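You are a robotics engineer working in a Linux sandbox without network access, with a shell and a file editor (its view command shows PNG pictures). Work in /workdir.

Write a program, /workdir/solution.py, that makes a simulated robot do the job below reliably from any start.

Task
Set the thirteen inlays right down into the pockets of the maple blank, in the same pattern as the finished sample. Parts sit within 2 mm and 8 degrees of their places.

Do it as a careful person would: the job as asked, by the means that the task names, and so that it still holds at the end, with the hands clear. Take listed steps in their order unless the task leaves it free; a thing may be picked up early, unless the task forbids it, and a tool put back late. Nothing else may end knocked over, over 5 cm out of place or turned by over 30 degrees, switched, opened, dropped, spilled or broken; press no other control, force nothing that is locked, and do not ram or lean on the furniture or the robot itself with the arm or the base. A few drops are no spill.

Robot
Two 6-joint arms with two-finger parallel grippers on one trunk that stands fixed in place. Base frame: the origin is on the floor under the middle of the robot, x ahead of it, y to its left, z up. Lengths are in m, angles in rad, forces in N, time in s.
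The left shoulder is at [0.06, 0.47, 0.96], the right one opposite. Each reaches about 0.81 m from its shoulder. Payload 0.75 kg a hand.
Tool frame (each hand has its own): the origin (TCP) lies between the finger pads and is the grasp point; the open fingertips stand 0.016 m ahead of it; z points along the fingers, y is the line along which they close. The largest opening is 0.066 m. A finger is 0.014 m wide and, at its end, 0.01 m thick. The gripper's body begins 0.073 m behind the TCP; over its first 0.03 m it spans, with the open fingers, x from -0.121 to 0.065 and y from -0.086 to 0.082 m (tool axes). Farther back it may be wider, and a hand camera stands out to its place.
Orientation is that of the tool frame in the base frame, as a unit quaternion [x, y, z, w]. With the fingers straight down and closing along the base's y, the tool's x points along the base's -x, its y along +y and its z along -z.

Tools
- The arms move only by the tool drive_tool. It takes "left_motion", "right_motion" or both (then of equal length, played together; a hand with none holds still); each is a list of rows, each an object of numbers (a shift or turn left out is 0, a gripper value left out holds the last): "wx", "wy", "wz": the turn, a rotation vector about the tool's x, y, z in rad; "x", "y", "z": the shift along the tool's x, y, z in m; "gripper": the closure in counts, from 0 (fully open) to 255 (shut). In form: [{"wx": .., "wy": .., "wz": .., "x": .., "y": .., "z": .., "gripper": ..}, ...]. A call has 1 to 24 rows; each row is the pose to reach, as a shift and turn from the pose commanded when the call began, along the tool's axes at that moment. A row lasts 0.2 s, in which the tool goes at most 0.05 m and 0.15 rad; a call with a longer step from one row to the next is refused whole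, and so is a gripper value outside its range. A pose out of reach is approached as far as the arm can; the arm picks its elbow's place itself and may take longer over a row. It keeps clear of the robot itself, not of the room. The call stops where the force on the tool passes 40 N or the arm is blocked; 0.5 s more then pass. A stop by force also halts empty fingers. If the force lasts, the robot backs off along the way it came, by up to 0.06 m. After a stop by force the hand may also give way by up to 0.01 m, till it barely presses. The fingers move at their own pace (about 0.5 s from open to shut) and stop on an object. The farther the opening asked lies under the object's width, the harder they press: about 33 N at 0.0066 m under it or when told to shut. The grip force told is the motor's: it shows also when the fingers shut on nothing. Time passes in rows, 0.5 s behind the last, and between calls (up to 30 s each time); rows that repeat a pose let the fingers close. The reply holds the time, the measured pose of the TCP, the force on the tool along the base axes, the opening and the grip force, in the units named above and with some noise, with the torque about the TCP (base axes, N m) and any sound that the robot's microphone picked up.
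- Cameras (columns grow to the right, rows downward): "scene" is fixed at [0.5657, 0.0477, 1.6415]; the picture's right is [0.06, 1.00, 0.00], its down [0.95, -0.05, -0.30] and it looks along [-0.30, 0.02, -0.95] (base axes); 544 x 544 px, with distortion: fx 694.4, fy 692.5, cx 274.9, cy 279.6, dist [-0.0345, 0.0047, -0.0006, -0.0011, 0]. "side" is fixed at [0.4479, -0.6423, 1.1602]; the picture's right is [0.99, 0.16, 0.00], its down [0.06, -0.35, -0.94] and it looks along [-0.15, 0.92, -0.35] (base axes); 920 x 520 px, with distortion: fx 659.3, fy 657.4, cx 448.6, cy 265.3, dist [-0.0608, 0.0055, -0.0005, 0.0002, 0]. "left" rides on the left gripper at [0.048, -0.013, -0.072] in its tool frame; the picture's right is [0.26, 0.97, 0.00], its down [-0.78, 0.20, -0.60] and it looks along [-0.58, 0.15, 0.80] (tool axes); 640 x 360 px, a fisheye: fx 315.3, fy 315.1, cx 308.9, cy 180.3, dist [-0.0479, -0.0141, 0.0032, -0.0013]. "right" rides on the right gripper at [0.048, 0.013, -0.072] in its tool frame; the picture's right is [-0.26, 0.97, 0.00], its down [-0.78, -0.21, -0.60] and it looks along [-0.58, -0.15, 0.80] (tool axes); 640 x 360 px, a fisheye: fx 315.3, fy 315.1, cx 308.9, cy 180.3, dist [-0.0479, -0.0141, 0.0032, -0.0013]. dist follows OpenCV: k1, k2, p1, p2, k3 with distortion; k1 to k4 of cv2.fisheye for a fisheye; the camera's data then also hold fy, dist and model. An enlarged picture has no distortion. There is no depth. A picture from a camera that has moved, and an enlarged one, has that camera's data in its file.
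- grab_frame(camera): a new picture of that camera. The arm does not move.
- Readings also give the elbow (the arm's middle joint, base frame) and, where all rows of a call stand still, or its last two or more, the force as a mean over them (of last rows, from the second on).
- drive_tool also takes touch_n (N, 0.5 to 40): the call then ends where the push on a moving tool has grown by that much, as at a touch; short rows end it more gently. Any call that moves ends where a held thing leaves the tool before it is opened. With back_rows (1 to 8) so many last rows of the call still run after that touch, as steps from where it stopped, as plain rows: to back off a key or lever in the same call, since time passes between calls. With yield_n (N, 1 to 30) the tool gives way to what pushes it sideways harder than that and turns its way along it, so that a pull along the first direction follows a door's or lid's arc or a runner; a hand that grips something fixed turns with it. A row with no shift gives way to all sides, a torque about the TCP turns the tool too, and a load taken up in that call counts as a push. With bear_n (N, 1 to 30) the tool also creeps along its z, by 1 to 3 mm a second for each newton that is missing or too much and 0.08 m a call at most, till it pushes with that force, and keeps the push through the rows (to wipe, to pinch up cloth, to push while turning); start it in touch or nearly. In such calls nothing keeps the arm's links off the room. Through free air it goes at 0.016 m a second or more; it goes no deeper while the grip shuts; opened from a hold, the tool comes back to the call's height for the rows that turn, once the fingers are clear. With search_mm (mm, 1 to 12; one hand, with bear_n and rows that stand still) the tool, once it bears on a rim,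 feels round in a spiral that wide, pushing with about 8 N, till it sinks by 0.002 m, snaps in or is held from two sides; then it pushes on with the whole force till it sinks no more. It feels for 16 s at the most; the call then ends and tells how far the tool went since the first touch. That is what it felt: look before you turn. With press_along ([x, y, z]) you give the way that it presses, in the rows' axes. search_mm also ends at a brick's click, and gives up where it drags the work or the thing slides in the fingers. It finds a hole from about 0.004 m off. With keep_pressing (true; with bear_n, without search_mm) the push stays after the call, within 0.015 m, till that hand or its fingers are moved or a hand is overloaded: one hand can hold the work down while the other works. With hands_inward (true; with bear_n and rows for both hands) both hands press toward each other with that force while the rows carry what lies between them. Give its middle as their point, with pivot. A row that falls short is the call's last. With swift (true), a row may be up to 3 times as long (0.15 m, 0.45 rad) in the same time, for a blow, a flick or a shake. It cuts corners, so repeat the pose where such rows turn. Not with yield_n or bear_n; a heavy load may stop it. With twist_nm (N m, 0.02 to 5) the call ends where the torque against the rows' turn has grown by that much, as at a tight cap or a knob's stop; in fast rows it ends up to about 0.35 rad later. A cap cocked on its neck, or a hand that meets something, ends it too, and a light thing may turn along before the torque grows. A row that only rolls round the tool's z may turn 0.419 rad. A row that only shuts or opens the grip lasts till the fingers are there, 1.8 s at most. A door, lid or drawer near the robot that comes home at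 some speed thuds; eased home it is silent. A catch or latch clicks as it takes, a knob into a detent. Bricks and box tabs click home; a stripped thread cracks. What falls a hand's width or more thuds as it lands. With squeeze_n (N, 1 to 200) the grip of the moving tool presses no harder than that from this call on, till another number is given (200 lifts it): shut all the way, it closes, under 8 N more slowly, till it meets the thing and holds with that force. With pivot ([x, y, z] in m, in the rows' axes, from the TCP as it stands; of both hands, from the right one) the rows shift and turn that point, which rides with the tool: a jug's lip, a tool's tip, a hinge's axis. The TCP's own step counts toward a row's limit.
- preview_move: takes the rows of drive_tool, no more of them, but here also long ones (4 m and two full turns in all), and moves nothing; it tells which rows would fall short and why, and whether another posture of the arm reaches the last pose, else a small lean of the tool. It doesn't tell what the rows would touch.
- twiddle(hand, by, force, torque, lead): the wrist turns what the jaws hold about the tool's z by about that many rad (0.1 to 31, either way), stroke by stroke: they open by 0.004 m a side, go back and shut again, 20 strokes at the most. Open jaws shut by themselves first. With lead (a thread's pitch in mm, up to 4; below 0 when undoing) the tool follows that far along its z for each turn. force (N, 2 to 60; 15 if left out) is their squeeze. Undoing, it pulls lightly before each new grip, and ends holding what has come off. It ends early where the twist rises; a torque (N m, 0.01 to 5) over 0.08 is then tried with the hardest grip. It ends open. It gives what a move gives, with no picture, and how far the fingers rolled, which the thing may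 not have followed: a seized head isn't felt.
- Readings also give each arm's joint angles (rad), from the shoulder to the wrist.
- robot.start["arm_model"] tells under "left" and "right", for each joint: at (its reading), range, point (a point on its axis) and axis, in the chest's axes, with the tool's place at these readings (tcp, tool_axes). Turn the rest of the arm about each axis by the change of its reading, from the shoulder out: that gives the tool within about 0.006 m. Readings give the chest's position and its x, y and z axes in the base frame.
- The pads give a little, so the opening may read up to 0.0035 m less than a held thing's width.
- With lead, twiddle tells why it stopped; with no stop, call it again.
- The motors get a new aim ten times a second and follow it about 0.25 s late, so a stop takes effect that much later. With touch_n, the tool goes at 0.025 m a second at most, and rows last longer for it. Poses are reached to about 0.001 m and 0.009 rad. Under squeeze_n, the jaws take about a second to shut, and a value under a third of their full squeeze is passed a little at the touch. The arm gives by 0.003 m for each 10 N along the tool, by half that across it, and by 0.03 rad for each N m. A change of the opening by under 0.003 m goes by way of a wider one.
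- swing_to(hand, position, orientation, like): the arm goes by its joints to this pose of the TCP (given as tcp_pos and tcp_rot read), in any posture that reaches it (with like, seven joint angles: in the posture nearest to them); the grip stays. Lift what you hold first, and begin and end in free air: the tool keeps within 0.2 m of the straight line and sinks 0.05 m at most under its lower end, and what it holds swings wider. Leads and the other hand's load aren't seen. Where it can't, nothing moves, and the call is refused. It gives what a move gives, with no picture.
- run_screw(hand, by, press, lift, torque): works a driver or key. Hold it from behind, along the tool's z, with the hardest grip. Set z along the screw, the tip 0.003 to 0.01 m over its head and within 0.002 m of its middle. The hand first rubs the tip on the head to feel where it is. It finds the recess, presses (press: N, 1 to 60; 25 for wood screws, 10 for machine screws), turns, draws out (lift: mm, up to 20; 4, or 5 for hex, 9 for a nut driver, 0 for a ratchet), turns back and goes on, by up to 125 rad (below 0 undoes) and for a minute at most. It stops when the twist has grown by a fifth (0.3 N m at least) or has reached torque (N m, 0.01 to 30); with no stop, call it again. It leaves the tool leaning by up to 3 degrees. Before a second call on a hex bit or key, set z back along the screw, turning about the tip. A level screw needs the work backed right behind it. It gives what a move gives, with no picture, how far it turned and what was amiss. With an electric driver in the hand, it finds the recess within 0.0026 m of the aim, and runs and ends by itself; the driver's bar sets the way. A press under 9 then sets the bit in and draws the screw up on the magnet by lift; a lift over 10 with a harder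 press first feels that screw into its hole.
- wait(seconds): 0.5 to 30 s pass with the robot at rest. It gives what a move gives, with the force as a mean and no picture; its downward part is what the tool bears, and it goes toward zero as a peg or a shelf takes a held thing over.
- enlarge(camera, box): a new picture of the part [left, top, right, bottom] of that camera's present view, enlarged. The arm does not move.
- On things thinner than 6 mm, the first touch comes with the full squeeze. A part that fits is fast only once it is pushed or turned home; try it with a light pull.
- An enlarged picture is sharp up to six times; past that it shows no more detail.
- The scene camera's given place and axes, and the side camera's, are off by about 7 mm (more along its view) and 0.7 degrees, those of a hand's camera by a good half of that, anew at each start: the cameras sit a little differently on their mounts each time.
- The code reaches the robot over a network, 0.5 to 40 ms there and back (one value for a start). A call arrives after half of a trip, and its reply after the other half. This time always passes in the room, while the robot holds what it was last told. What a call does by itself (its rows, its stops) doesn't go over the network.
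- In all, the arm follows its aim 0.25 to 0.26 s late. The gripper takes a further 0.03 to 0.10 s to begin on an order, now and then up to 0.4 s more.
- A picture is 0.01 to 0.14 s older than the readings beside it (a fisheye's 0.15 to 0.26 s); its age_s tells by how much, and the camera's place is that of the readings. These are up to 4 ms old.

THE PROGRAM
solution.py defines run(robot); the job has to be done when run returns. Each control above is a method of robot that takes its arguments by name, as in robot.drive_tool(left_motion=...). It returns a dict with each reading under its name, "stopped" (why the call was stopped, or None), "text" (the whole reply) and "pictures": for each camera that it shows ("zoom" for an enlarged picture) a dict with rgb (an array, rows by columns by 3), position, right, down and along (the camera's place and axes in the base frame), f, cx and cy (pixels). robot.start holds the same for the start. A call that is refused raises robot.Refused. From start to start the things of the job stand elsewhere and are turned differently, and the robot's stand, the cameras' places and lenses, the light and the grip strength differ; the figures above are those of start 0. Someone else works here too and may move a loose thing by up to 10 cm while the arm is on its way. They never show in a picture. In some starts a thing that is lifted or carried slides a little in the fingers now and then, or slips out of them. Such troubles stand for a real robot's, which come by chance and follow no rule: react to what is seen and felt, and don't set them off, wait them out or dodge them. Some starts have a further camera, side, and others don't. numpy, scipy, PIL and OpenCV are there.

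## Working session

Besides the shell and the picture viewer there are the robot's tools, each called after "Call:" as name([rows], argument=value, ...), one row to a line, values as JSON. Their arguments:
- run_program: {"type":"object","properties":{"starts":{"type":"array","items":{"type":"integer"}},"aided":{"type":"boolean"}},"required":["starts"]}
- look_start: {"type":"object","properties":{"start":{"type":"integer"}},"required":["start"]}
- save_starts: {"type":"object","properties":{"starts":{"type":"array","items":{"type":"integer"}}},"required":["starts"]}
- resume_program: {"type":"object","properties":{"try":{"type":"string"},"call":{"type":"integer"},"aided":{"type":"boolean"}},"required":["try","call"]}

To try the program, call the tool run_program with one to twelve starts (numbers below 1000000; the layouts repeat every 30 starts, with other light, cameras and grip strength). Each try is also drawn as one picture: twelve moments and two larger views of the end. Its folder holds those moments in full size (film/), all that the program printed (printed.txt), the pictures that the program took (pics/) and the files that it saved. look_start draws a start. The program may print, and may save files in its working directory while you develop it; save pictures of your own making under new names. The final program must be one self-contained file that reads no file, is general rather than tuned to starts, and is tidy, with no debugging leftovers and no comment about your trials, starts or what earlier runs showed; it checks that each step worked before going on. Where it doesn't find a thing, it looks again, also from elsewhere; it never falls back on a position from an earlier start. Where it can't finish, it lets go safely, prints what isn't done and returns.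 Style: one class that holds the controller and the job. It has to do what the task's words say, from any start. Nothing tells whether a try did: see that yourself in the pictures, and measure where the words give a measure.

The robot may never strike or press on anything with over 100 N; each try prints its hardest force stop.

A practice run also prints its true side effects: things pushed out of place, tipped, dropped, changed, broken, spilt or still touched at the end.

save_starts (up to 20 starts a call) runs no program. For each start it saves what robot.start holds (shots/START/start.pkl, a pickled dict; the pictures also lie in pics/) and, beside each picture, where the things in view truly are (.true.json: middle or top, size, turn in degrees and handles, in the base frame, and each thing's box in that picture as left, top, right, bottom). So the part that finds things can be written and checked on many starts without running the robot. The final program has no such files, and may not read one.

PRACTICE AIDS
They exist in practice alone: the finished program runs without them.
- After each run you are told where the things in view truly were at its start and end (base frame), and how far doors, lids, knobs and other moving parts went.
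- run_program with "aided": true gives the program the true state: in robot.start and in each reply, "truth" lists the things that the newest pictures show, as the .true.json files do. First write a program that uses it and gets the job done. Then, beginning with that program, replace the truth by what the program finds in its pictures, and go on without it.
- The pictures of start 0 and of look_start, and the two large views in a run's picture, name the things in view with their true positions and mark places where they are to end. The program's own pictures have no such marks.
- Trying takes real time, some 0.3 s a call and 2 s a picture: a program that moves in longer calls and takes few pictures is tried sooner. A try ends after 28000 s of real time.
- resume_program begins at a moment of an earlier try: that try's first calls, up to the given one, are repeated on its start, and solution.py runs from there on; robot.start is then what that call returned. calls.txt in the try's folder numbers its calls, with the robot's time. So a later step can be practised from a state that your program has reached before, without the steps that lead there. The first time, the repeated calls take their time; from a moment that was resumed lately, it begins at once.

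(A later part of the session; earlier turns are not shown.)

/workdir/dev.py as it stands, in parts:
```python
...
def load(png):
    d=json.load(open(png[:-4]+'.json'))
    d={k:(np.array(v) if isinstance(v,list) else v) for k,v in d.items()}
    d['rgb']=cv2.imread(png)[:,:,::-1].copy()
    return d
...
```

Call:
run_program(starts=[344,334,296,310,287,292,204,207,234,298,314,340])

```text
start 344: the program ran to its end; ended at 1180 s after 562 calls; force stops 0; side effects: none; picture: runs/034_start344/film.png
truly, at the start (base frame, m): red arrow inlay middle [0.524, 0.126, 0.753], turned -100.0 degrees; black dot inlay middle [0.479, 0.1, 0.753], turned 87.0 degrees; teal bar inlay middle [0.559, -0.049, 0.744], turned 172.0 degrees; purple diamond inlay middle [0.481, -0.056, 0.753], turned 101.0 degrees; black bar inlay middle [0.43, 0.22, 0.746], turned 27.0 degrees; red dot inlay middle [0.524, 0.074, 0.753], turned 92.0 degrees; teal lozenge inlay middle [0.423, 0.114, 0.746], turned -155.0 degrees; red dot inlay middle [0.485, -0.163, 0.746], turned 77.0 degrees; black bar inlay middle [0.422, -0.155, 0.746], turned -36.0 degrees; purple diamond inlay middle [0.442, 0.168, 0.748], turned -100.0 degrees; teal bar inlay middle [0.525, 0.022, 0.753], turned -9.0 degrees; black dot inlay middle [0.48, -0.004, 0.753], turned 88.0 degrees; red arrow inlay middle [0.499, 0.215, 0.753], turned -42.0 degrees; orange tip clamp middle [0.56, 0.319, 0.773], turned -90.0 degrees; green cue tip middle [0.462, 0.319, 0.761], turned -90.0 degrees; orange tip clamp middle [0.56, 0.373, 0.773], turned -90.0 degrees
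truly, at the end (base frame, m): red arrow inlay middle [0.603, -0.105, 0.789], turned -90.0 degrees; black dot inlay middle [0.602, 0.148, 0.789], turned -33.0 degrees; teal bar inlay middle [0.603, -0.062, 0.789], turned 90.0 degrees; purple diamond inlay middle [0.603, -0.037, 0.789], turned 90.0 degrees; black bar inlay middle [0.602, 0.081, 0.789], turned -90.0 degrees; red dot inlay middle [0.603, 0.064, 0.789], turned 7.0 degrees; teal lozenge inlay middle [0.603, 0.034, 0.789], turned -90.0 degrees; red dot inlay middle [0.603, 0.005, 0.789], turned -176.0 degrees; black bar inlay middle [0.603, -0.012, 0.789], turned -90.0 degrees; purple diamond inlay middle [0.602, 0.106, 0.789], turned -90.0 degrees; teal bar inlay middle [0.602, 0.131, 0.789], turned 90.0 degrees; black dot inlay middle [0.603, -0.079, 0.789], turned 155.0 degrees; red arrow inlay middle [0.602, 0.174, 0.789], turned 90.0 degrees; blue cue tip middle [0.462, 0.373, 0.761], turned -90.0 degrees; black cue tip middle [0.462, 0.427, 0.761], turned -90.0 degrees; green cue tip middle [0.462, 0.319, 0.761], turned -90.0 degrees
M248 the black bar does not go into its pocket
All thirteen inlays are set.

start 334: the program ran to its end; ended at 907 s after 423 calls; force stops 0; side effects: none; picture: runs/034_start334/film.png
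truly, at the start (base frame, m): red arrow inlay middle [0.434, 0.118, 0.753], turned -48.0 degrees; black dot inlay middle [0.388, 0.097, 0.753], turned 104.0 degrees; teal bar inlay middle [0.423, -0.043, 0.753], turned 3.0 degrees; purple diamond inlay middle [0.378, -0.069, 0.753], turned 100.0 degrees; black bar inlay middle [0.385, 0.206, 0.753], turned -79.0 degrees; red dot inlay middle [0.554, 0.03, 0.746], turned 145.0 degrees; teal lozenge inlay middle [0.35, 0.034, 0.75], turned -38.0 degrees; red dot inlay middle [0.427, -0.117, 0.753], turned 11.0 degrees; black bar inlay middle [0.331, -0.071, 0.746], turned 105.0 degrees; purple diamond inlay middle [0.378, 0.139, 0.753], turned 96.0 degrees; teal bar inlay middle [0.423, 0.009, 0.753], turned -10.0 degrees; black dot inlay middle [0.365, -0.028, 0.753], turned 70.0 degrees; red arrow inlay middle [0.46, 0.203, 0.747], turned 87.0 degrees; green cue tip middle [0.362, 0.319, 0.761], turned -90.0 degrees; orange tip clamp middle [0.46, 0.319, 0.773], turned -90.0 degrees; white ferrule middle [0.41, 0.319, 0.759], turned -90.0 degrees
truly, at the end (base frame, m): red arrow inlay middle [0.502, -0.104, 0.789], turned -90.0 degrees; black dot inlay middle [0.502, 0.149, 0.789], turned -114.0 degrees; teal bar inlay middle [0.502, -0.061, 0.789], turned -90.0 degrees; purple diamond inlay middle [0.502, -0.036, 0.789], turned 90.0 degrees; black bar inlay middle [0.502, 0.082, 0.789], turned -90.0 degrees; red dot inlay middle [0.502, 0.065, 0.789], turned 74.0 degrees; teal lozenge inlay middle [0.502, 0.036, 0.789], turned 90.0 degrees; red dot inlay middle [0.502, 0.007, 0.789], turned -59.0 degrees; black bar inlay middle [0.502, -0.011, 0.789], turned -90.0 degrees; purple diamond inlay middle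 [0.502, 0.107, 0.789], turned 90.0 degrees; teal bar inlay middle [0.502, 0.132, 0.789], turned 89.0 degrees; black dot inlay middle [0.502, -0.078, 0.789], turned 71.0 degrees; red arrow inlay middle [0.502, 0.175, 0.789], turned 90.0 degrees; blue cue tip middle [0.362, 0.373, 0.761], turned -90.0 degrees; black cue tip middle [0.362, 0.427, 0.761], turned -90.0 degrees; green cue tip middle [0.362, 0.319, 0.761], turned -90.0 degrees
All thirteen inlays are set.

start 296: the program ran to its end; ended at 875 s after 399 calls; force stops 0; side effects: none; picture: runs/034_start296/film.png
truly, at the start (base frame, m): red arrow inlay middle [0.39, 0.077, 0.753], turned -42.0 degrees; black dot inlay middle [0.341, 0.042, 0.753], turned 85.0 degrees; teal bar inlay middle [0.383, -0.089, 0.753], turned 2.0 degrees; purple diamond inlay middle [0.338, -0.114, 0.753], turned 99.0 degrees; black bar inlay middle [0.28, 0.1, 0.746], turned 144.0 degrees; red dot inlay middle [0.385, 0.015, 0.753], turned 90.0 degrees; teal lozenge inlay middle [0.34, -0.01, 0.753], turned -83.0 degrees; red dot inlay middle [0.354, -0.152, 0.753], turned -160.0 degrees; black bar inlay middle [0.295, -0.202, 0.746], turned -157.0 degrees; purple diamond inlay middle [0.277, 0.056, 0.746], turned 24.0 degrees; teal bar inlay middle [0.384, -0.037, 0.753], turned -11.0 degrees; black dot inlay middle [0.324, -0.052, 0.753], turned -117.0 degrees; red arrow inlay middle [0.378, 0.175, 0.752], turned -35.0 degrees; orange tip clamp middle [0.41, 0.269, 0.773], turned -90.0 degrees; white ferrule middle [0.36, 0.269, 0.759], turned -90.0 degrees; green cue tip middle [0.312, 0.269, 0.761], turned -90.0 degrees
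truly, at the end (base frame, m): red arrow inlay middle [0.453, -0.155, 0.789], turned -90.0 degrees; black dot inlay middle [0.453, 0.098, 0.789], turned 165.0 degrees; teal bar inlay middle [0.453, -0.112, 0.789], turned -90.0 degrees; purple diamond inlay middle [0.453, -0.087, 0.789], turned -90.0 degrees; black bar inlay middle [0.453, 0.031, 0.789], turned -91.0 degrees; red dot inlay middle [0.453, 0.014, 0.789], turned 114.0 degrees; teal lozenge inlay middle [0.453, -0.015, 0.789], turned -90.0 degrees; red dot inlay middle [0.453, -0.044, 0.789], turned 120.0 degrees; black bar inlay middle [0.453, -0.061, 0.789], turned 90.0 degrees; purple diamond inlay middle [0.453, 0.056, 0.789], turned 90.0 degrees; teal bar inlay middle [0.453, 0.081, 0.789], turned 89.0 degrees; black dot inlay middle [0.453, -0.129, 0.789], turned 104.0 degrees; red arrow inlay middle [0.453, 0.124, 0.789], turned 90.0 degrees; black cue tip middle [0.312, 0.377, 0.761], turned -90.0 degrees; brown cue tip middle [0.312, 0.431, 0.761], turned -90.0 degrees; blue cue tip middle [0.312, 0.323, 0.761], turned -90.0 degrees
All thirteen inlays are set.

start 310: the program ran to its end; ended at 1366 s after 625 calls; force stops 0; side effects: none; picture: runs/034_start310/film.png
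truly, at the start (base frame, m): red arrow inlay middle [0.508, 0.103, 0.753], turned -101.0 degrees; black dot inlay middle [0.457, 0.09, 0.753], turned -103.0 degrees; teal bar inlay middle [0.507, -0.053, 0.753], turned 3.0 degrees; purple diamond inlay middle [0.462, -0.079, 0.753], turned 100.0 degrees; black bar inlay middle [0.49, 0.224, 0.746], turned -77.0 degrees; red dot inlay middle [0.508, 0.051, 0.753], turned 91.0 degrees; teal lozenge inlay middle [0.436, 0.028, 0.751], turned -54.0 degrees; red dot inlay middle [0.518, -0.125, 0.753], turned 85.0 degrees; black bar inlay middle [0.434, -0.133, 0.75], turned 91.0 degrees; purple diamond inlay middle [0.464, 0.129, 0.753], turned 96.0 degrees; teal bar inlay middle [0.508, -0.001, 0.753], turned -10.0 degrees; black dot inlay middle [0.462, -0.027, 0.753], turned 87.0 degrees; red arrow inlay middle [0.509, 0.155, 0.753], turned -86.0 degrees; felt-topped inlay board middle [0.486, 0.025, 0.743], turned -90.0 degrees; pocketed maple blank middle [0.603, 0.035, 0.764], turned -90.0 degrees; green cue tip middle [0.462, 0.319, 0.761], turned -90.0 degrees
truly, at the end (base frame, m): red arrow inlay middle [0.603, -0.105, 0.789], turned -90.0 degrees; black dot inlay middle [0.604, 0.148, 0.789], turned -45.0 degrees; teal bar inlay middle [0.604, -0.062, 0.789], turned -90.0 degrees; purple diamond inlay middle [0.604, -0.037, 0.789], turned 90.0 degrees; black bar inlay middle [0.604, 0.081, 0.789], turned -90.0 degrees; red dot inlay middle [0.604, 0.064, 0.789], turned 134.0 degrees; teal lozenge inlay middle [0.604, 0.035, 0.789], turned -90.0 degrees; red dot inlay middle [0.604, 0.006, 0.789], turned 71.0 degrees; black bar inlay middle [0.604, -0.012, 0.789], turned -90.0 degrees; purple diamond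 inlay middle [0.604, 0.106, 0.789], turned 90.0 degrees; teal bar inlay middle [0.604, 0.131, 0.789], turned -90.0 degrees; black dot inlay middle [0.604, -0.079, 0.789], turned 61.0 degrees; red arrow inlay middle [0.604, 0.175, 0.789], turned 90.0 degrees; black cue tip middle [0.462, 0.427, 0.761], turned -90.0 degrees; blue cue tip middle [0.462, 0.373, 0.761], turned -90.0 degrees; green cue tip middle [0.462, 0.319, 0.761], turned -90.0 degrees
M196 the black bar does not sit in its pocket
M229 the right arm stopped: stopped in row 3 (right hand): the held thing left the tool; the commanded pose is now the measured one
M264 the right arm stopped: stopped in row 1 (right hand): the held thing left the tool; the commanded pose is now the measured one
M293 the fingers did not close on the black bar as they should
All thirteen inlays are set.

start 287: the program ran to its end; ended at 942 s after 426 calls; force stops 0; side effects: none; picture: runs/034_start287/film.png
truly, at the start (base frame, m): red arrow inlay middle [0.423, 0.013, 0.753], turned -101.0 degrees; black dot inlay middle [0.378, -0.013, 0.753], turned 86.0 degrees; teal bar inlay middle [0.424, -0.163, 0.753], turned -120.0 degrees; purple diamond inlay middle [0.319, -0.08, 0.746], turned -4.0 degrees; black bar inlay middle [0.316, 0.091, 0.746], turned 133.0 degrees; red dot inlay middle [0.423, -0.039, 0.753], turned 91.0 degrees; teal lozenge inlay middle [0.333, -0.034, 0.746], turned 126.0 degrees; red dot inlay middle [0.456, -0.226, 0.746], turned 92.0 degrees; black bar inlay middle [0.33, -0.221, 0.746], turned 122.0 degrees; purple diamond inlay middle [0.326, 0.016, 0.746], turned 82.0 degrees; teal bar inlay middle [0.423, -0.091, 0.753], turned -10.0 degrees; black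 dot inlay middle [0.378, -0.117, 0.753], turned 87.0 degrees; red arrow inlay middle [0.404, 0.097, 0.753], turned -89.0 degrees; orange tip clamp middle [0.46, 0.219, 0.773], turned -90.0 degrees; white ferrule middle [0.41, 0.219, 0.759], turned -90.0 degrees; green cue tip middle [0.362, 0.219, 0.761], turned -90.0 degrees
truly, at the end (base frame, m): red arrow inlay middle [0.503, -0.205, 0.789], turned -90.0 degrees; black dot inlay middle [0.503, 0.048, 0.789], turned 123.0 degrees; teal bar inlay middle [0.503, -0.161, 0.789], turned -90.0 degrees; purple diamond inlay middle [0.503, -0.136, 0.789], turned 90.0 degrees; black bar inlay middle [0.503, -0.019, 0.789], turned -90.0 degrees; red dot inlay middle [0.503, -0.036, 0.789], turned 45.0 degrees; teal lozenge inlay middle [0.503, -0.065, 0.789], turned -90.0 degrees; red dot inlay middle [0.503, -0.094, 0.789], turned -10.0 degrees; black bar inlay middle [0.503, -0.111, 0.789], turned 90.0 degrees; purple diamond inlay middle [0.503, 0.006, 0.789], turned 91.0 degrees; teal bar inlay middle [0.503, 0.031, 0.789], turned 90.0 degrees; black dot inlay middle [0.503, -0.179, 0.789], turned -34.0 degrees; red arrow inlay middle [0.503, 0.074, 0.789], turned 90.0 degrees; brown cue tip middle [0.362, 0.381, 0.761], turned -90.0 degrees; black cue tip middle [0.362, 0.327, 0.761], turned -90.0 degrees; white ferrule middle [0.41, 0.381, 0.759], turned -90.0 degrees
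All thirteen inlays are set.

start 292: the program ran to its end; ended at 1049 s after 492 calls; force stops 0; side effects: none; picture: runs/034_start292/film.png
truly, at the start (base frame, m): red arrow inlay middle [0.505, 0.113, 0.753], turned -103.0 degrees; black dot inlay middle [0.469, 0.125, 0.753], turned 116.0 degrees; teal bar inlay middle [0.5, -0.043, 0.753], turned 1.0 degrees; purple diamond inlay middle [0.447, -0.089, 0.753], turned 117.0 degrees; black bar inlay middle [0.409, 0.216, 0.746], turned 31.0 degrees; red dot inlay middle [0.503, 0.061, 0.753], turned 89.0 degrees; teal lozenge inlay middle [0.457, 0.036, 0.753], turned -84.0 degrees; red dot inlay middle [0.548, -0.139, 0.746], turned 9.0 degrees; black bar inlay middle [0.433, -0.152, 0.75], turned -31.0 degrees; purple diamond inlay middle [0.489, 0.159, 0.753], turned -24.0 degrees; teal bar inlay middle [0.516, -0.009, 0.753], turned -118.0 degrees; black dot inlay middle [0.456, -0.016, 0.753], turned 85.0 degrees; red arrow inlay middle [0.513, 0.206, 0.753], turned -139.0 degrees; green cue tip middle [0.462, 0.319, 0.761], turned -90.0 degrees; blue cue tip middle [0.462, 0.373, 0.761], turned -90.0 degrees; orange tip clamp middle [0.56, 0.319, 0.773], turned -90.0 degrees
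truly, at the end (base frame, m): red arrow inlay middle [0.605, -0.104, 0.789], turned -89.0 degrees; black dot inlay middle [0.602, 0.149, 0.789], turned -2.0 degrees; teal bar inlay middle [0.604, -0.061, 0.789], turned -89.0 degrees; purple diamond inlay middle [0.604, -0.036, 0.789], turned 91.0 degrees; black bar inlay middle [0.602, 0.082, 0.789], turned -89.0 degrees; red dot inlay middle [0.603, 0.064, 0.789], turned 14.0 degrees; teal lozenge inlay middle [0.603, 0.035, 0.789], turned -90.0 degrees; red dot inlay middle [0.604, 0.007, 0.789], turned 104.0 degrees; black bar inlay middle [0.604, -0.011, 0.789], turned 90.0 degrees; purple diamond inlay middle [0.602, 0.107, 0.789], turned -90.0 degrees; teal bar inlay middle [0.602, 0.132, 0.789], turned -89.0 degrees; black dot inlay middle [0.605, -0.078, 0.789], turned 43.0 degrees; red arrow inlay middle [0.601, 0.175, 0.789], turned 91.0 degrees; black cue tip middle [0.462, 0.427, 0.761], turned -90.0 degrees; blue cue tip middle [0.462, 0.373, 0.761], turned -90.0 degrees; brown cue tip middle [0.462, 0.481, 0.761], turned -90.0 degrees
All thirteen inlays are set.

start 204: the program ran to its end; ended at 1350 s after 607 calls; force stops 0; side effects: none; picture: runs/034_start204/film.png
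truly, at the start (base frame, m): red arrow inlay middle [0.553, 0.016, 0.747], turned -73.0 degrees; black dot inlay middle [0.472, -0.002, 0.753], turned 86.0 degrees; teal bar inlay middle [0.516, -0.133, 0.753], turned 3.0 degrees; purple diamond inlay middle [0.459, -0.168, 0.753], turned 55.0 degrees; black bar inlay middle [0.424, 0.077, 0.746], turned -104.0 degrees; red dot inlay middle [0.503, -0.008, 0.753], turned 89.0 degrees; teal lozenge inlay middle [0.472, -0.054, 0.753], turned -82.0 degrees; red dot inlay middle [0.53, -0.169, 0.753], turned 160.0 degrees; black bar inlay middle [0.409, -0.247, 0.746], turned 0.0 degrees; purple diamond inlay middle [0.439, 0.037, 0.748], turned 99.0 degrees; teal bar inlay middle [0.517, -0.081, 0.753], turned -10.0 degrees; black dot inlay middle [0.471, -0.106, 0.753], turned 87.0 degrees; red arrow inlay middle [0.491, 0.098, 0.753], turned -162.0 degrees; felt-topped inlay board middle [0.495, -0.055, 0.743], turned -90.0 degrees; green cue tip middle [0.462, 0.219, 0.761], turned -90.0 degrees; pocketed maple blank middle [0.603, -0.065, 0.764], turned -90.0 degrees
truly, at the end (base frame, m): red arrow inlay middle [0.602, -0.206, 0.789], turned -91.0 degrees; black dot inlay middle [0.604, 0.047, 0.789], turned 40.0 degrees; teal bar inlay middle [0.602, -0.162, 0.789], turned -91.0 degrees; purple diamond inlay middle [0.603, -0.137, 0.789], turned 89.0 degrees; black bar inlay middle [0.604, -0.02, 0.789], turned 89.0 degrees; red dot inlay middle [0.604, -0.037, 0.789], turned 73.0 degrees; teal lozenge inlay middle [0.603, -0.066, 0.789], turned -90.0 degrees; red dot inlay middle [0.603, -0.095, 0.789], turned 124.0 degrees; black bar inlay middle [0.603, -0.113, 0.792], turned -90.0 degrees; purple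 diamond inlay middle [0.604, 0.005, 0.789], turned 89.0 degrees; teal bar inlay middle [0.604, 0.03, 0.789], turned 90.0 degrees; black dot inlay middle [0.603, -0.18, 0.789], turned 14.0 degrees; red arrow inlay middle [0.604, 0.073, 0.789], turned 89.0 degrees; brown cue tip middle [0.462, 0.381, 0.761], turned -90.0 degrees; black cue tip middle [0.462, 0.327, 0.761], turned -90.0 degrees; blue cue tip middle [0.462, 0.273, 0.761], turned -90.0 degrees
M256 the right arm stopped: stopped in row 4 (right hand): the held thing left the tool; the commanded pose is now the measured one
All thirteen inlays are set.

start 207: the program ran to its end; ended at 1077 s after 499 calls; force stops 0; side effects: none; picture: runs/034_start207/film.png
truly, at the start (base frame, m): red arrow inlay middle [0.483, -0.035, 0.753], turned -100.0 degrees; black dot inlay middle [0.438, -0.061, 0.753], turned 87.0 degrees; teal bar inlay middle [0.48, -0.224, 0.753], turned -36.0 degrees; purple diamond inlay middle [0.38, -0.245, 0.746], turned 152.0 degrees; black bar inlay middle [0.392, 0.034, 0.746], turned 31.0 degrees; red dot inlay middle [0.484, -0.087, 0.753], turned 92.0 degrees; teal lozenge inlay middle [0.381, -0.091, 0.746], turned 30.0 degrees; red dot inlay middle [0.493, -0.271, 0.753], turned -92.0 degrees; black bar inlay middle [0.464, -0.32, 0.746], turned -69.0 degrees; purple diamond inlay middle [0.389, -0.024, 0.746], turned 133.0 degrees; teal bar inlay middle [0.485, -0.157, 0.753], turned -140.0 degrees; black dot inlay middle [0.411, -0.182, 0.746], turned -89.0 degrees; red arrow inlay middle [0.477, 0.083, 0.747], turned 179.0 degrees; green cue tip middle [0.412, 0.169, 0.761], turned -90.0 degrees; white ferrule middle [0.46, 0.169,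 0.759], turned -90.0 degrees; blue cue tip middle [0.412, 0.223, 0.761], turned -90.0 degrees
truly, at the end (base frame, m): red arrow inlay middle [0.554, -0.255, 0.789], turned -90.0 degrees; black dot inlay middle [0.554, -0.002, 0.789], turned 55.0 degrees; teal bar inlay middle [0.554, -0.212, 0.789], turned -90.0 degrees; purple diamond inlay middle [0.554, -0.187, 0.789], turned -90.0 degrees; black bar inlay middle [0.554, -0.069, 0.789], turned 90.0 degrees; red dot inlay middle [0.554, -0.086, 0.789], turned -168.0 degrees; teal lozenge inlay middle [0.554, -0.115, 0.789], turned -90.0 degrees; red dot inlay middle [0.554, -0.145, 0.789], turned 89.0 degrees; black bar inlay middle [0.554, -0.162, 0.789], turned -90.0 degrees; purple diamond inlay middle [0.554, -0.044, 0.789], turned 90.0 degrees; teal bar inlay middle [0.554, -0.019, 0.789], turned -90.0 degrees; black dot inlay middle [0.554, -0.229, 0.789], turned -168.0 degrees; red arrow inlay middle [0.554, 0.024, 0.789], turned 89.0 degrees; brown cue tip middle [0.412, 0.331, 0.761], turned -90.0 degrees; black cue tip middle [0.412, 0.277, 0.761], turned -90.0 degrees; brass thumb nut middle [0.433, 0.495, 0.747], turned -90.0 degrees
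M264 the black bar is not under the hand
All thirteen inlays are set.

start 234: the program ran to its end; ended at 1168 s after 519 calls; force stops 0; side effects: none; picture: runs/034_start234/film.png
truly, at the start (base frame, m): red arrow inlay middle [0.553, 0.016, 0.747], turned -73.0 degrees; black dot inlay middle [0.472, -0.002, 0.753], turned 86.0 degrees; teal bar inlay middle [0.516, -0.133, 0.753], turned 3.0 degrees; purple diamond inlay middle [0.459, -0.168, 0.753], turned 55.0 degrees; black bar inlay middle [0.424, 0.077, 0.746], turned -104.0 degrees; red dot inlay middle [0.503, -0.008, 0.753], turned 89.0 degrees; teal lozenge inlay middle [0.472, -0.054, 0.753], turned -82.0 degrees; red dot inlay middle [0.53, -0.169, 0.753], turned 160.0 degrees; black bar inlay middle [0.409, -0.247, 0.746], turned 0.0 degrees; purple diamond inlay middle [0.439, 0.037, 0.748], turned 99.0 degrees; teal bar inlay middle [0.517, -0.081, 0.753], turned -10.0 degrees; black dot inlay middle [0.471, -0.106, 0.753], turned 87.0 degrees; red arrow inlay middle [0.491, 0.098, 0.753], turned -162.0 degrees; green cue tip middle [0.462, 0.219, 0.761], turned -90.0 degrees; blue cue tip middle [0.462, 0.273, 0.761], turned -90.0 degrees; white ferrule middle [0.51, 0.219, 0.759], turned -90.0 degrees
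truly, at the end (base frame, m): red arrow inlay middle [0.603, -0.205, 0.789], turned -90.0 degrees; black dot inlay middle [0.603, 0.048, 0.789], turned 43.0 degrees; teal bar inlay middle [0.603, -0.162, 0.789], turned -90.0 degrees; purple diamond inlay middle [0.603, -0.137, 0.789], turned 90.0 degrees; black bar inlay middle [0.603, -0.019, 0.789], turned -90.0 degrees; red dot inlay middle [0.603, -0.036, 0.789], turned 72.0 degrees; teal lozenge inlay middle [0.603, -0.065, 0.789], turned -89.0 degrees; red dot inlay middle [0.603, -0.095, 0.789], turned 125.0 degrees; black bar inlay middle [0.603, -0.112, 0.789], turned -90.0 degrees; purple diamond inlay middle [0.603, 0.006, 0.789], turned 90.0 degrees; teal bar inlay middle [0.603, 0.031, 0.789], turned 91.0 degrees; black dot inlay middle [0.603, -0.179, 0.789], turned 34.0 degrees; red arrow inlay middle [0.603, 0.074, 0.789], turned 90.0 degrees; brown cue tip middle [0.462, 0.381, 0.761], turned -90.0 degrees; black cue tip middle [0.462, 0.327, 0.761], turned -90.0 degrees; blue cue tip middle [0.462, 0.273, 0.761], turned -90.0 degrees
M395 the right arm stopped: stopped in row 5 (right hand): the held thing left the tool; the commanded pose is now the measured one
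All thirteen inlays are set.

start 298: the program ran to its end; ended at 997 s after 460 calls; force stops 0; side effects: none; picture: runs/034_start298/film.png
truly, at the start (base frame, m): red arrow inlay middle [0.517, 0.023, 0.753], turned -35.0 degrees; black dot inlay middle [0.454, 0.005, 0.753], turned 84.0 degrees; teal bar inlay middle [0.5, -0.146, 0.753], turned -94.0 degrees; purple diamond inlay middle [0.431, -0.177, 0.753], turned -48.0 degrees; black bar inlay middle [0.447, 0.126, 0.753], turned -71.0 degrees; red dot inlay middle [0.498, -0.023, 0.753], turned 89.0 degrees; teal lozenge inlay middle [0.445, -0.063, 0.753], turned -173.0 degrees; red dot inlay middle [0.546, -0.208, 0.746], turned -18.0 degrees; black bar inlay middle [0.521, -0.264, 0.746], turned -119.0 degrees; purple diamond inlay middle [0.455, 0.057, 0.753], turned 94.0 degrees; teal bar inlay middle [0.496, -0.075, 0.753], turned -12.0 degrees; black dot inlay middle [0.438, -0.114, 0.753], turned 16.0 degrees; red arrow inlay middle [0.531, 0.129, 0.746], turned 130.0 degrees; green cue tip middle [0.462, 0.219, 0.761], turned -90.0 degrees; felt-topped inlay board middle [0.475, -0.048, 0.743], turned -92.0 degrees; blue cue tip middle [0.462, 0.273, 0.761], turned -90.0 degrees
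truly, at the end (base frame, m): red arrow inlay middle [0.602, -0.205, 0.789], turned -90.0 degrees; black dot inlay middle [0.603, 0.048, 0.789], turned 17.0 degrees; teal bar inlay middle [0.602, -0.162, 0.789], turned -90.0 degrees; purple diamond inlay middle [0.602, -0.137, 0.789], turned -90.0 degrees; black bar inlay middle [0.603, -0.019, 0.789], turned 90.0 degrees; red dot inlay middle [0.603, -0.036, 0.789], turned 58.0 degrees; teal lozenge inlay middle [0.603, -0.066, 0.789], turned 90.0 degrees; red dot inlay middle [0.603, -0.095, 0.789], turned 121.0 degrees; black bar inlay middle [0.603, -0.112, 0.789], turned -90.0 degrees; purple diamond inlay middle [0.603, 0.006, 0.789], turned 90.0 degrees; teal bar inlay middle [0.603, 0.031, 0.789], turned 90.0 degrees; black dot inlay middle [0.602, -0.179, 0.789], turned -68.0 degrees; red arrow inlay middle [0.603, 0.074, 0.789], turned 90.0 degrees; brown cue tip middle [0.462, 0.381, 0.761], turned -90.0 degrees; black cue tip middle [0.462, 0.327, 0.761], turned -90.0 degrees; blue cue tip middle [0.462, 0.273, 0.761], turned -90.0 degrees
M115 the black bar is not where it was seen
All thirteen inlays are set.

start 314: the program ran to its end; ended at 1051 s after 474 calls; force stops 0; side effects: none; picture: runs/034_start314/film.png
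truly, at the start (base frame, m): red arrow inlay middle [0.524, 0.126, 0.753], turned -100.0 degrees; black dot inlay middle [0.479, 0.1, 0.753], turned 87.0 degrees; teal bar inlay middle [0.559, -0.049, 0.744], turned 172.0 degrees; purple diamond inlay middle [0.481, -0.056, 0.753], turned 101.0 degrees; black bar inlay middle [0.43, 0.22, 0.746], turned 27.0 degrees; red dot inlay middle [0.524, 0.074, 0.753], turned 92.0 degrees; teal lozenge inlay middle [0.423, 0.114, 0.746], turned -155.0 degrees; red dot inlay middle [0.485, -0.163, 0.746], turned 77.0 degrees; black bar inlay middle [0.422, -0.155, 0.746], turned -36.0 degrees; purple diamond inlay middle [0.442, 0.168, 0.748], turned -100.0 degrees; teal bar inlay middle [0.525, 0.022, 0.753], turned -9.0 degrees; black dot inlay middle [0.48, -0.004, 0.753], turned 88.0 degrees; red arrow inlay middle [0.499, 0.215, 0.753], turned -42.0 degrees; green cue tip middle [0.462, 0.319, 0.761], turned -90.0 degrees; felt-topped inlay board middle [0.503, 0.048, 0.743], turned -89.0 degrees; white ferrule middle [0.51, 0.319, 0.759], turned -90.0 degrees
truly, at the end (base frame, m): red arrow inlay middle [0.603, -0.104, 0.789], turned -89.0 degrees; black dot inlay middle [0.602, 0.15, 0.789], turned -32.0 degrees; teal bar inlay middle [0.603, -0.06, 0.789], turned 90.0 degrees; purple diamond inlay middle [0.603, -0.035, 0.789], turned 90.0 degrees; black bar inlay middle [0.603, 0.082, 0.789], turned -90.0 degrees; red dot inlay middle [0.603, 0.065, 0.789], turned -3.0 degrees; teal lozenge inlay middle [0.603, 0.036, 0.789], turned -90.0 degrees; red dot inlay middle [0.603, 0.007, 0.789], turned 179.0 degrees; black bar inlay middle [0.603, -0.01, 0.789], turned -90.0 degrees; purple diamond inlay middle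 [0.602, 0.107, 0.789], turned -90.0 degrees; teal bar inlay middle [0.602, 0.132, 0.789], turned 90.0 degrees; black dot inlay middle [0.604, -0.078, 0.789], turned 138.0 degrees; red arrow inlay middle [0.602, 0.176, 0.789], turned 90.0 degrees; blue cue tip middle [0.462, 0.373, 0.761], turned -90.0 degrees; black cue tip middle [0.462, 0.427, 0.761], turned -90.0 degrees; green cue tip middle [0.462, 0.319, 0.761], turned -90.0 degrees
All thirteen inlays are set.

start 340: the program ran to its end; ended at 1332 s after 604 calls; force stops 0; side effects: none; picture: runs/034_start340/film.png
truly, at the start (base frame, m): red arrow inlay middle [0.508, 0.102, 0.753], turned -101.0 degrees; black dot inlay middle [0.457, 0.09, 0.753], turned -103.0 degrees; teal bar inlay middle [0.507, -0.054, 0.753], turned 3.0 degrees; purple diamond inlay middle [0.462, -0.079, 0.753], turned 100.0 degrees; black bar inlay middle [0.49, 0.223, 0.746], turned -77.0 degrees; red dot inlay middle [0.508, 0.05, 0.753], turned 91.0 degrees; teal lozenge inlay middle [0.436, 0.028, 0.751], turned -54.0 degrees; red dot inlay middle [0.518, -0.126, 0.753], turned 85.0 degrees; black bar inlay middle [0.434, -0.133, 0.75], turned 91.0 degrees; purple diamond inlay middle [0.464, 0.129, 0.753], turned 96.0 degrees; teal bar inlay middle [0.508, -0.002, 0.753], turned -10.0 degrees; black dot inlay middle [0.462, -0.027, 0.753], turned 87.0 degrees; red arrow inlay middle [0.509, 0.154, 0.753], turned -86.0 degrees; green cue tip middle [0.462, 0.319, 0.761], turned -90.0 degrees; white ferrule middle [0.51, 0.319, 0.759], turned -90.0 degrees; blue cue tip middle [0.462, 0.373, 0.761], turned -90.0 degrees
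truly, at the end (base frame, m): red arrow inlay middle [0.602, -0.105, 0.789], turned -90.0 degrees; black dot inlay middle [0.603, 0.148, 0.789], turned 131.0 degrees; teal bar inlay middle [0.602, -0.062, 0.789], turned -90.0 degrees; purple diamond inlay middle [0.602, -0.036, 0.789], turned 90.0 degrees; black bar inlay middle [0.603, 0.081, 0.789], turned -90.0 degrees; red dot inlay middle [0.603, 0.064, 0.789], turned 116.0 degrees; teal lozenge inlay middle [0.603, 0.035, 0.789], turned -91.0 degrees; red dot inlay middle [0.603, 0.005, 0.789], turned 50.0 degrees; black bar inlay middle [0.603, -0.012, 0.789], turned -91.0 degrees; purple diamond inlay middle [0.603, 0.106, 0.789], turned 90.0 degrees; teal bar inlay middle [0.603, 0.131, 0.789], turned 91.0 degrees; black dot inlay middle [0.602, -0.079, 0.789], turned 70.0 degrees; red arrow inlay middle [0.604, 0.174, 0.789], turned 90.0 degrees; black cue tip middle [0.462, 0.427, 0.761], turned -90.0 degrees; blue cue tip middle [0.462, 0.373, 0.761], turned -90.0 degrees; brown cue tip middle [0.462, 0.481, 0.761], turned -90.0 degrees
M82 the teal bar does not sit in its pocket
M150 the red dot is not where it was seen
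M418 the fingers did not close on the black dot as they should
M432 the black dot is not where it was seen
All thirteen inlays are set.
```

```bash
cd /workdir && grep -n -E "HOME|PROUD|OUT|PRESSED|MISHAP" runs/034_start204/log.txt | cut -c1-170; tail -22 runs/034_start204/log.txt | cut -c1-170
```

```text
54:  63   150   HOME 2 pic 22 s0.95 c1.00 n41 [-0.1 0.4 0.2 |-0.6 -0.0 -0.2]
83: 106   255   HOME 12 pic 33 s0.99 c1.00 n61 [-0.1 0.4 0.1 |-0.2 -0.3 0.1]
112: 155   371   HOME 10 pic 45 s0.93 c1.00 n43 [-0.1 -0.1 0.3 |-0.8 -0.3 -0.1]
134: 183   444   HOME 11 pic 52 s0.98 c1.00 n31 [-0.0 0.3 -0.0 |-0.6 -0.3 -0.0]
181: 247   580   HOME 8 pic 70 s0.93 c1.00 n36 [-0.1 0.2 -0.1 |0.2 0.1 0.1]
191: 256   599 MISHAP the right arm stopped: stopped in row 4 (right hand): the held thing left the tool; the commanded pose is now the measured one
223: 296   688   HOME 4 pic 82 s0.85 c1.00 n41 [-0.0 -0.2 -0.3 |-0.0 -2.8 0.4]
245: 318   731   HOME 3 pic 90 s0.92 c1.00 n53 [-0.2 0.1 -0.2 |0.2 -0.1 -0.3]
264: 342   788   HOME 5 pic 97 s0.96 c1.00 n29 [-0.1 0.1 -0.4 |-0.0 -1.2 -0.0]
283: 362   828   HOME 6 pic 104 s0.98 c1.00 n61 [-0.0 0.0 -0.0 |-0.2 -1.2 0.4]
302: 383   880   HOME 7 pic 111 s0.98 c1.00 n30 [-0.1 -0.0 -0.3 |0.2 -1.0 0.0]
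391: 457  1037   HOME 9 pic 142 s0.94 c1.00 n55 [-0.2 -0.2 -0.0 |-0.2 -0.7 -0.4]
442: 564  1254   HOME 0 pic 166 s0.98 c1.00 n49 [-0.2 -0.5 -0.4 |-0.1 -0.6 -0.5]
461: 588  1314   HOME 1 pic 174 s0.97 c1.00 n29 [-0.1 -0.1 0.2 |0.0 -0.6 -0.0]
463: 590  1318   HOME 0 pic 175 s0.96 c1.00 n50 [-0.4 -0.4 0.0 |-0.6 -1.1 -0.6]
464: 590  1318   HOME 1 pic 175 s0.93 c1.00 n30 [-0.1 -0.1 0.1 |-0.2 -1.3 0.0]
465: 590  1318   HOME 2 pic 175 s0.90 c1.00 n46 [-0.1 0.1 0.1 |-0.6 0.2 -0.5]
467: 592  1321   HOME 3 pic 176 s0.92 c1.00 n53 [-0.2 -0.0 -0.4 |-0.1 -0.6 -0.3]
468: 592  1321   OUT 4 pic 176 s0.73 c1.00 n47 [-0.2 -0.4 1.3 |0.7 3.9 0.2]
469: 592  1321   HOME 5 pic 176 s0.96 c1.00 n29 [-0.1 0.0 -0.3 |0.1 -1.2 0.0]
471: 594  1325   HOME 4 pic 177 s0.84 c1.00 n41 [0.0 -0.3 0.4 |-0.0 -1.4 0.3]
473: 596  1328   HOME 6 pic 178 s0.97 c1.00 n61 [-0.0 0.0 -0.2 |-0.1 -1.2 0.5]
475: 598  1331   HOME 7 pic 179 s0.99 c1.00 n31 [-0.1 0.1 -0.4 |-0.3 -1.3 -0.0]
476: 598  1331   HOME 8 pic 179 s0.91 c1.00 n35 [-0.0 0.2 -0.3 |-0.5 -0.3 0.1]
477: 598  1331   HOME 9 pic 179 s0.95 c1.00 n53 [-0.1 -0.2 -0.4 |-0.0 -0.8 -0.0]
479: 603  1342   HOME 10 pic 180 s0.93 c1.00 n42 [-0.1 -0.1 -0.2 |-0.1 -0.4 0.0]
480: 603  1342   HOME 11 pic 180 s0.98 c1.00 n31 [-0.0 0.2 -0.4 |-0.2 -0.3 -0.0]
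481: 603  1342   HOME 12 pic 180 s0.92 c1.00 n51 [-0.1 0.3 -0.3 |-0.4 -0.8 0.1]
 588  1314   HOME 1 pic 174 s0.97 c1.00 n29 [-0.1 -0.1 0.2 |0.0 -0.6 -0.0]
 590  1318    blank pic 175 1 True s0.90 n168 [-0.1 -0.6 -0.2 |-0.0 -0.4 -0.0]
 590  1318   HOME 0 pic 175 s0.96 c1.00 n50 [-0.4 -0.4 0.0 |-0.6 -1.1 -0.6]
 590  1318   HOME 1 pic 175 s0.93 c1.00 n30 [-0.1 -0.1 0.1 |-0.2 -1.3 0.0]
 590  1318   HOME 2 pic 175 s0.90 c1.00 n46 [-0.1 0.1 0.1 |-0.6 0.2 -0.5]
 592  1321    blank pic 176 4 True s0.86 n258 [-0.4 -0.7 -0.7 |-0.2 -0.2 -0.1]
 592  1321   HOME 3 pic 176 s0.92 c1.00 n53 [-0.2 -0.0 -0.4 |-0.1 -0.6 -0.3]
 592  1321   OUT 4 pic 176 s0.73 c1.00 n47 [-0.2 -0.4 1.3 |0.7 3.9 0.2]
 592  1321   HOME 5 pic 176 s0.96 c1.00 n29 [-0.1 0.0 -0.3 |0.1 -1.2 0.0]
 594  1325    blank pic 177 4 True s0.93 n207 [-0.6 0.1 0.1 |-0.1 -0.2 -0.1]
 594  1325   HOME 4 pic 177 s0.84 c1.00 n41 [0.0 -0.3 0.4 |-0.0 -1.4 0.3]
 596  1328    blank pic 178 6 True s0.84 n243 [-0.3 -0.2 -0.4 |-0.3 -0.2 -0.2]
 596  1328   HOME 6 pic 178 s0.97 c1.00 n61 [-0.0 0.0 -0.2 |-0.1 -1.2 0.5]
 598  1331    blank pic 179 8 True s0.93 n236 [-0.3 0.1 -1.3 |-0.1 -0.3 -0.2]
 598  1331   HOME 7 pic 179 s0.99 c1.00 n31 [-0.1 0.1 -0.4 |-0.3 -1.3 -0.0]
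 598  1331   HOME 8 pic 179 s0.91 c1.00 n35 [-0.0 0.2 -0.3 |-0.5 -0.3 0.1]
 598  1331   HOME 9 pic 179 s0.95 c1.00 n53 [-0.1 -0.2 -0.4 |-0.0 -0.8 -0.0]
 603  1342    blank pic 180 11 True s0.90 n187 [-0.7 -0.4 -1.1 |-0.2 0.1 -0.2]
 603  1342   HOME 10 pic 180 s0.93 c1.00 n42 [-0.1 -0.1 -0.2 |-0.1 -0.4 0.0]
 603  1342   HOME 11 pic 180 s0.98 c1.00 n31 [-0.0 0.2 -0.4 |-0.2 -0.3 -0.0]
 603  1342   HOME 12 pic 180 s0.92 c1.00 n51 [-0.1 0.3 -0.3 |-0.4 -0.8 0.1]
 607  1350 END cpu 262
```

```bash
cd /workdir && sed -n 191,224p runs/034_start204/log.txt | cut -c1-190; python3 - <<'E'
import cv2,pickle,numpy as np
d='runs/034_start204'
top=[];bot=[]
for n in (82,176,177):
    im=cv2.imdecode(pickle.load(open(f'{d}/k{n:03d}.pkl','rb'))['rgb'],1)[:,:,::-1]; im=(255*(im/255.)**.6).astype(np.uint8)
    ov=cv2.imread(f'{d}/v{n:03d}.jpg')
    h=im.shape[0]; a,b=int(h*.3),int(h*.7)
    top.append(cv2.resize(im[a:b,a:b],(600,600),interpolation=cv2.INTER_CUBIC)); bot.append(cv2.resize(ov[a:b,a:b],(600,600),interpolation=cv2.INTER_CUBIC))
cv2.imwrite('/tmp/m.png',np.vstack([np.hstack(top),np.hstack(bot)]))
E
```

```text
 256   599 MISHAP the right arm stopped: stopped in row 4 (right hand): the held thing left the tool; the commanded pose is now the measured one
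 265   604 overview pic 74 cast [ 0.0172 -0.0194]
 265   604    found pic 74 purple diamond (463.4 163.4 746.5) t0 y46 s0.90
 265   604    found pic 74 red arrow (559.2 17.9 746.9) t90 y6 s0.91
 265   604    found pic 74 purple diamond (466.7 -165.1 753.5) t0 y145 s0.87
 265   604    found pic 74 teal lozenge (478.6 -51.9 753.5) t0 y-171 s0.79
 265   604    found pic 74 red dot (509.7 -5.0 753.5) t0 y150 s0.92
 265   604    found pic 74 black bar (416.9 -243.7 746.5) t0 y91 s0.65
 265   604    found pic 74 red dot (536.7 -165.4 753.5) t0 y144 s0.90
 265   604    found pic 74 black dot (478.7 -102.4 747.0) t80 y92 s0.61
 265   604 survey 8 lacking set()
 265   604 plan 0 red arrow (559.2 17.9 746.9) t90 y6 s0.91 cost 7.9 right w26 slant 42>34 roll -0 rest (490.0 27.8 754.8) t14
 265   604 plan 4 black bar (416.9 -243.7 746.5) t0 y91 s0.65 cost 0.5 right w8 slant 30>30 roll -0 seat
 268   621    found pic 75 black bar (417.2 -245.6 746.5) t1 y89 s0.69
 268   621 plan 4 black bar (417.2 -245.6 746.5) t1 y89 s0.69 cost 0.4 right w8 slant 30>30 roll 1 seat
 272   634    track pic 76 s0.93 c0.02 n75 [-0.5 2.2 -0.1 |-0.0 -0.1 0.3] z 746.5
 277   641    track pic 77 s0.85 c0.21 n76 [0.1 -0.1 -0.0 |-0.0 -0.0 -0.0] z 746.4
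 278   642    fingers 0.0 -> 6.9 hand (419.1 -238.9 750.9)
 284   661    held pic 78 True s0.95 c1.00 n43 first [0.5 -0.0 0.7 |-0.0 -0.2 -0.1] o6.9
 284   661    blank pic 78 4 True s0.95 n195 [1.4 -0.0 0.9 |-0.5 0.7 -0.1]
 284   661   off (-0.8 2.4 11.1) tilt 0.9 q [ 0.69  1.    0.84 -0.42  0.96 -2.28]
 286   664    held pic 79 True s0.78 c1.00 n33 SLID(0.62) [-0.1 -0.3 1.8 |-0.5 8.7 -0.7] o6.9
 286   664    blank pic 79 4 True s0.94 n162 [0.6 0.2 1.1 |-0.2 -0.1 -0.1]
 286   664   off (2.2 2.8 17.3) tilt 22.9 q [ 0.63  0.82  1.26 -0.42  0.44 -2.1 ]
 288   667    held pic 80 True s0.82 c1.00 n44 first [-0.2 0.1 -0.3 |-0.1 0.1 2.3] o6.9
 288   667    blank pic 80 4 True s0.92 n231 [0.9 1.1 0.8 |0.1 0.2 -0.0]
 288   667   off (2.6 0.3 15.2) tilt 20.1 q [ 0.58  0.86  1.13 -0.07  0.6  -2.44]
 289   673   ENTER bar 4 right sl22 tilt13 wend0 down36 pull11 aim (-1.5 -0.0 0.0) F [-9. -2.  3.]
 290   673    blank pic 81 4 True s0.95 n191 [1.9 0.0 0.4 |-0.4 0.0 -0.2]
 290   673   RESULT (-0.4 0.7 -0.1) tilt 0.3 q [ 0.65  1.15  0.54 -0.27  1.19 -2.44]
 291   675    fingers 20.0 -> 19.7 hand (614.5 -108.0 795.9)
 296   688    blank pic 82 4 True s0.85 n314 [-2.3 -0.9 -1.0 |-0.3 0.2 -0.2]
 296   688   HOME 4 pic 82 s0.85 c1.00 n41 [-0.0 -0.2 -0.3 |-0.0 -2.8 0.4]
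 296   688 plan 0 red arrow (559.2 17.9 746.9) t90 y6 s0.91 cost 7.7 right w26 slant 42>34 roll -0 rest (490.0 27.8 754.8) t14
```

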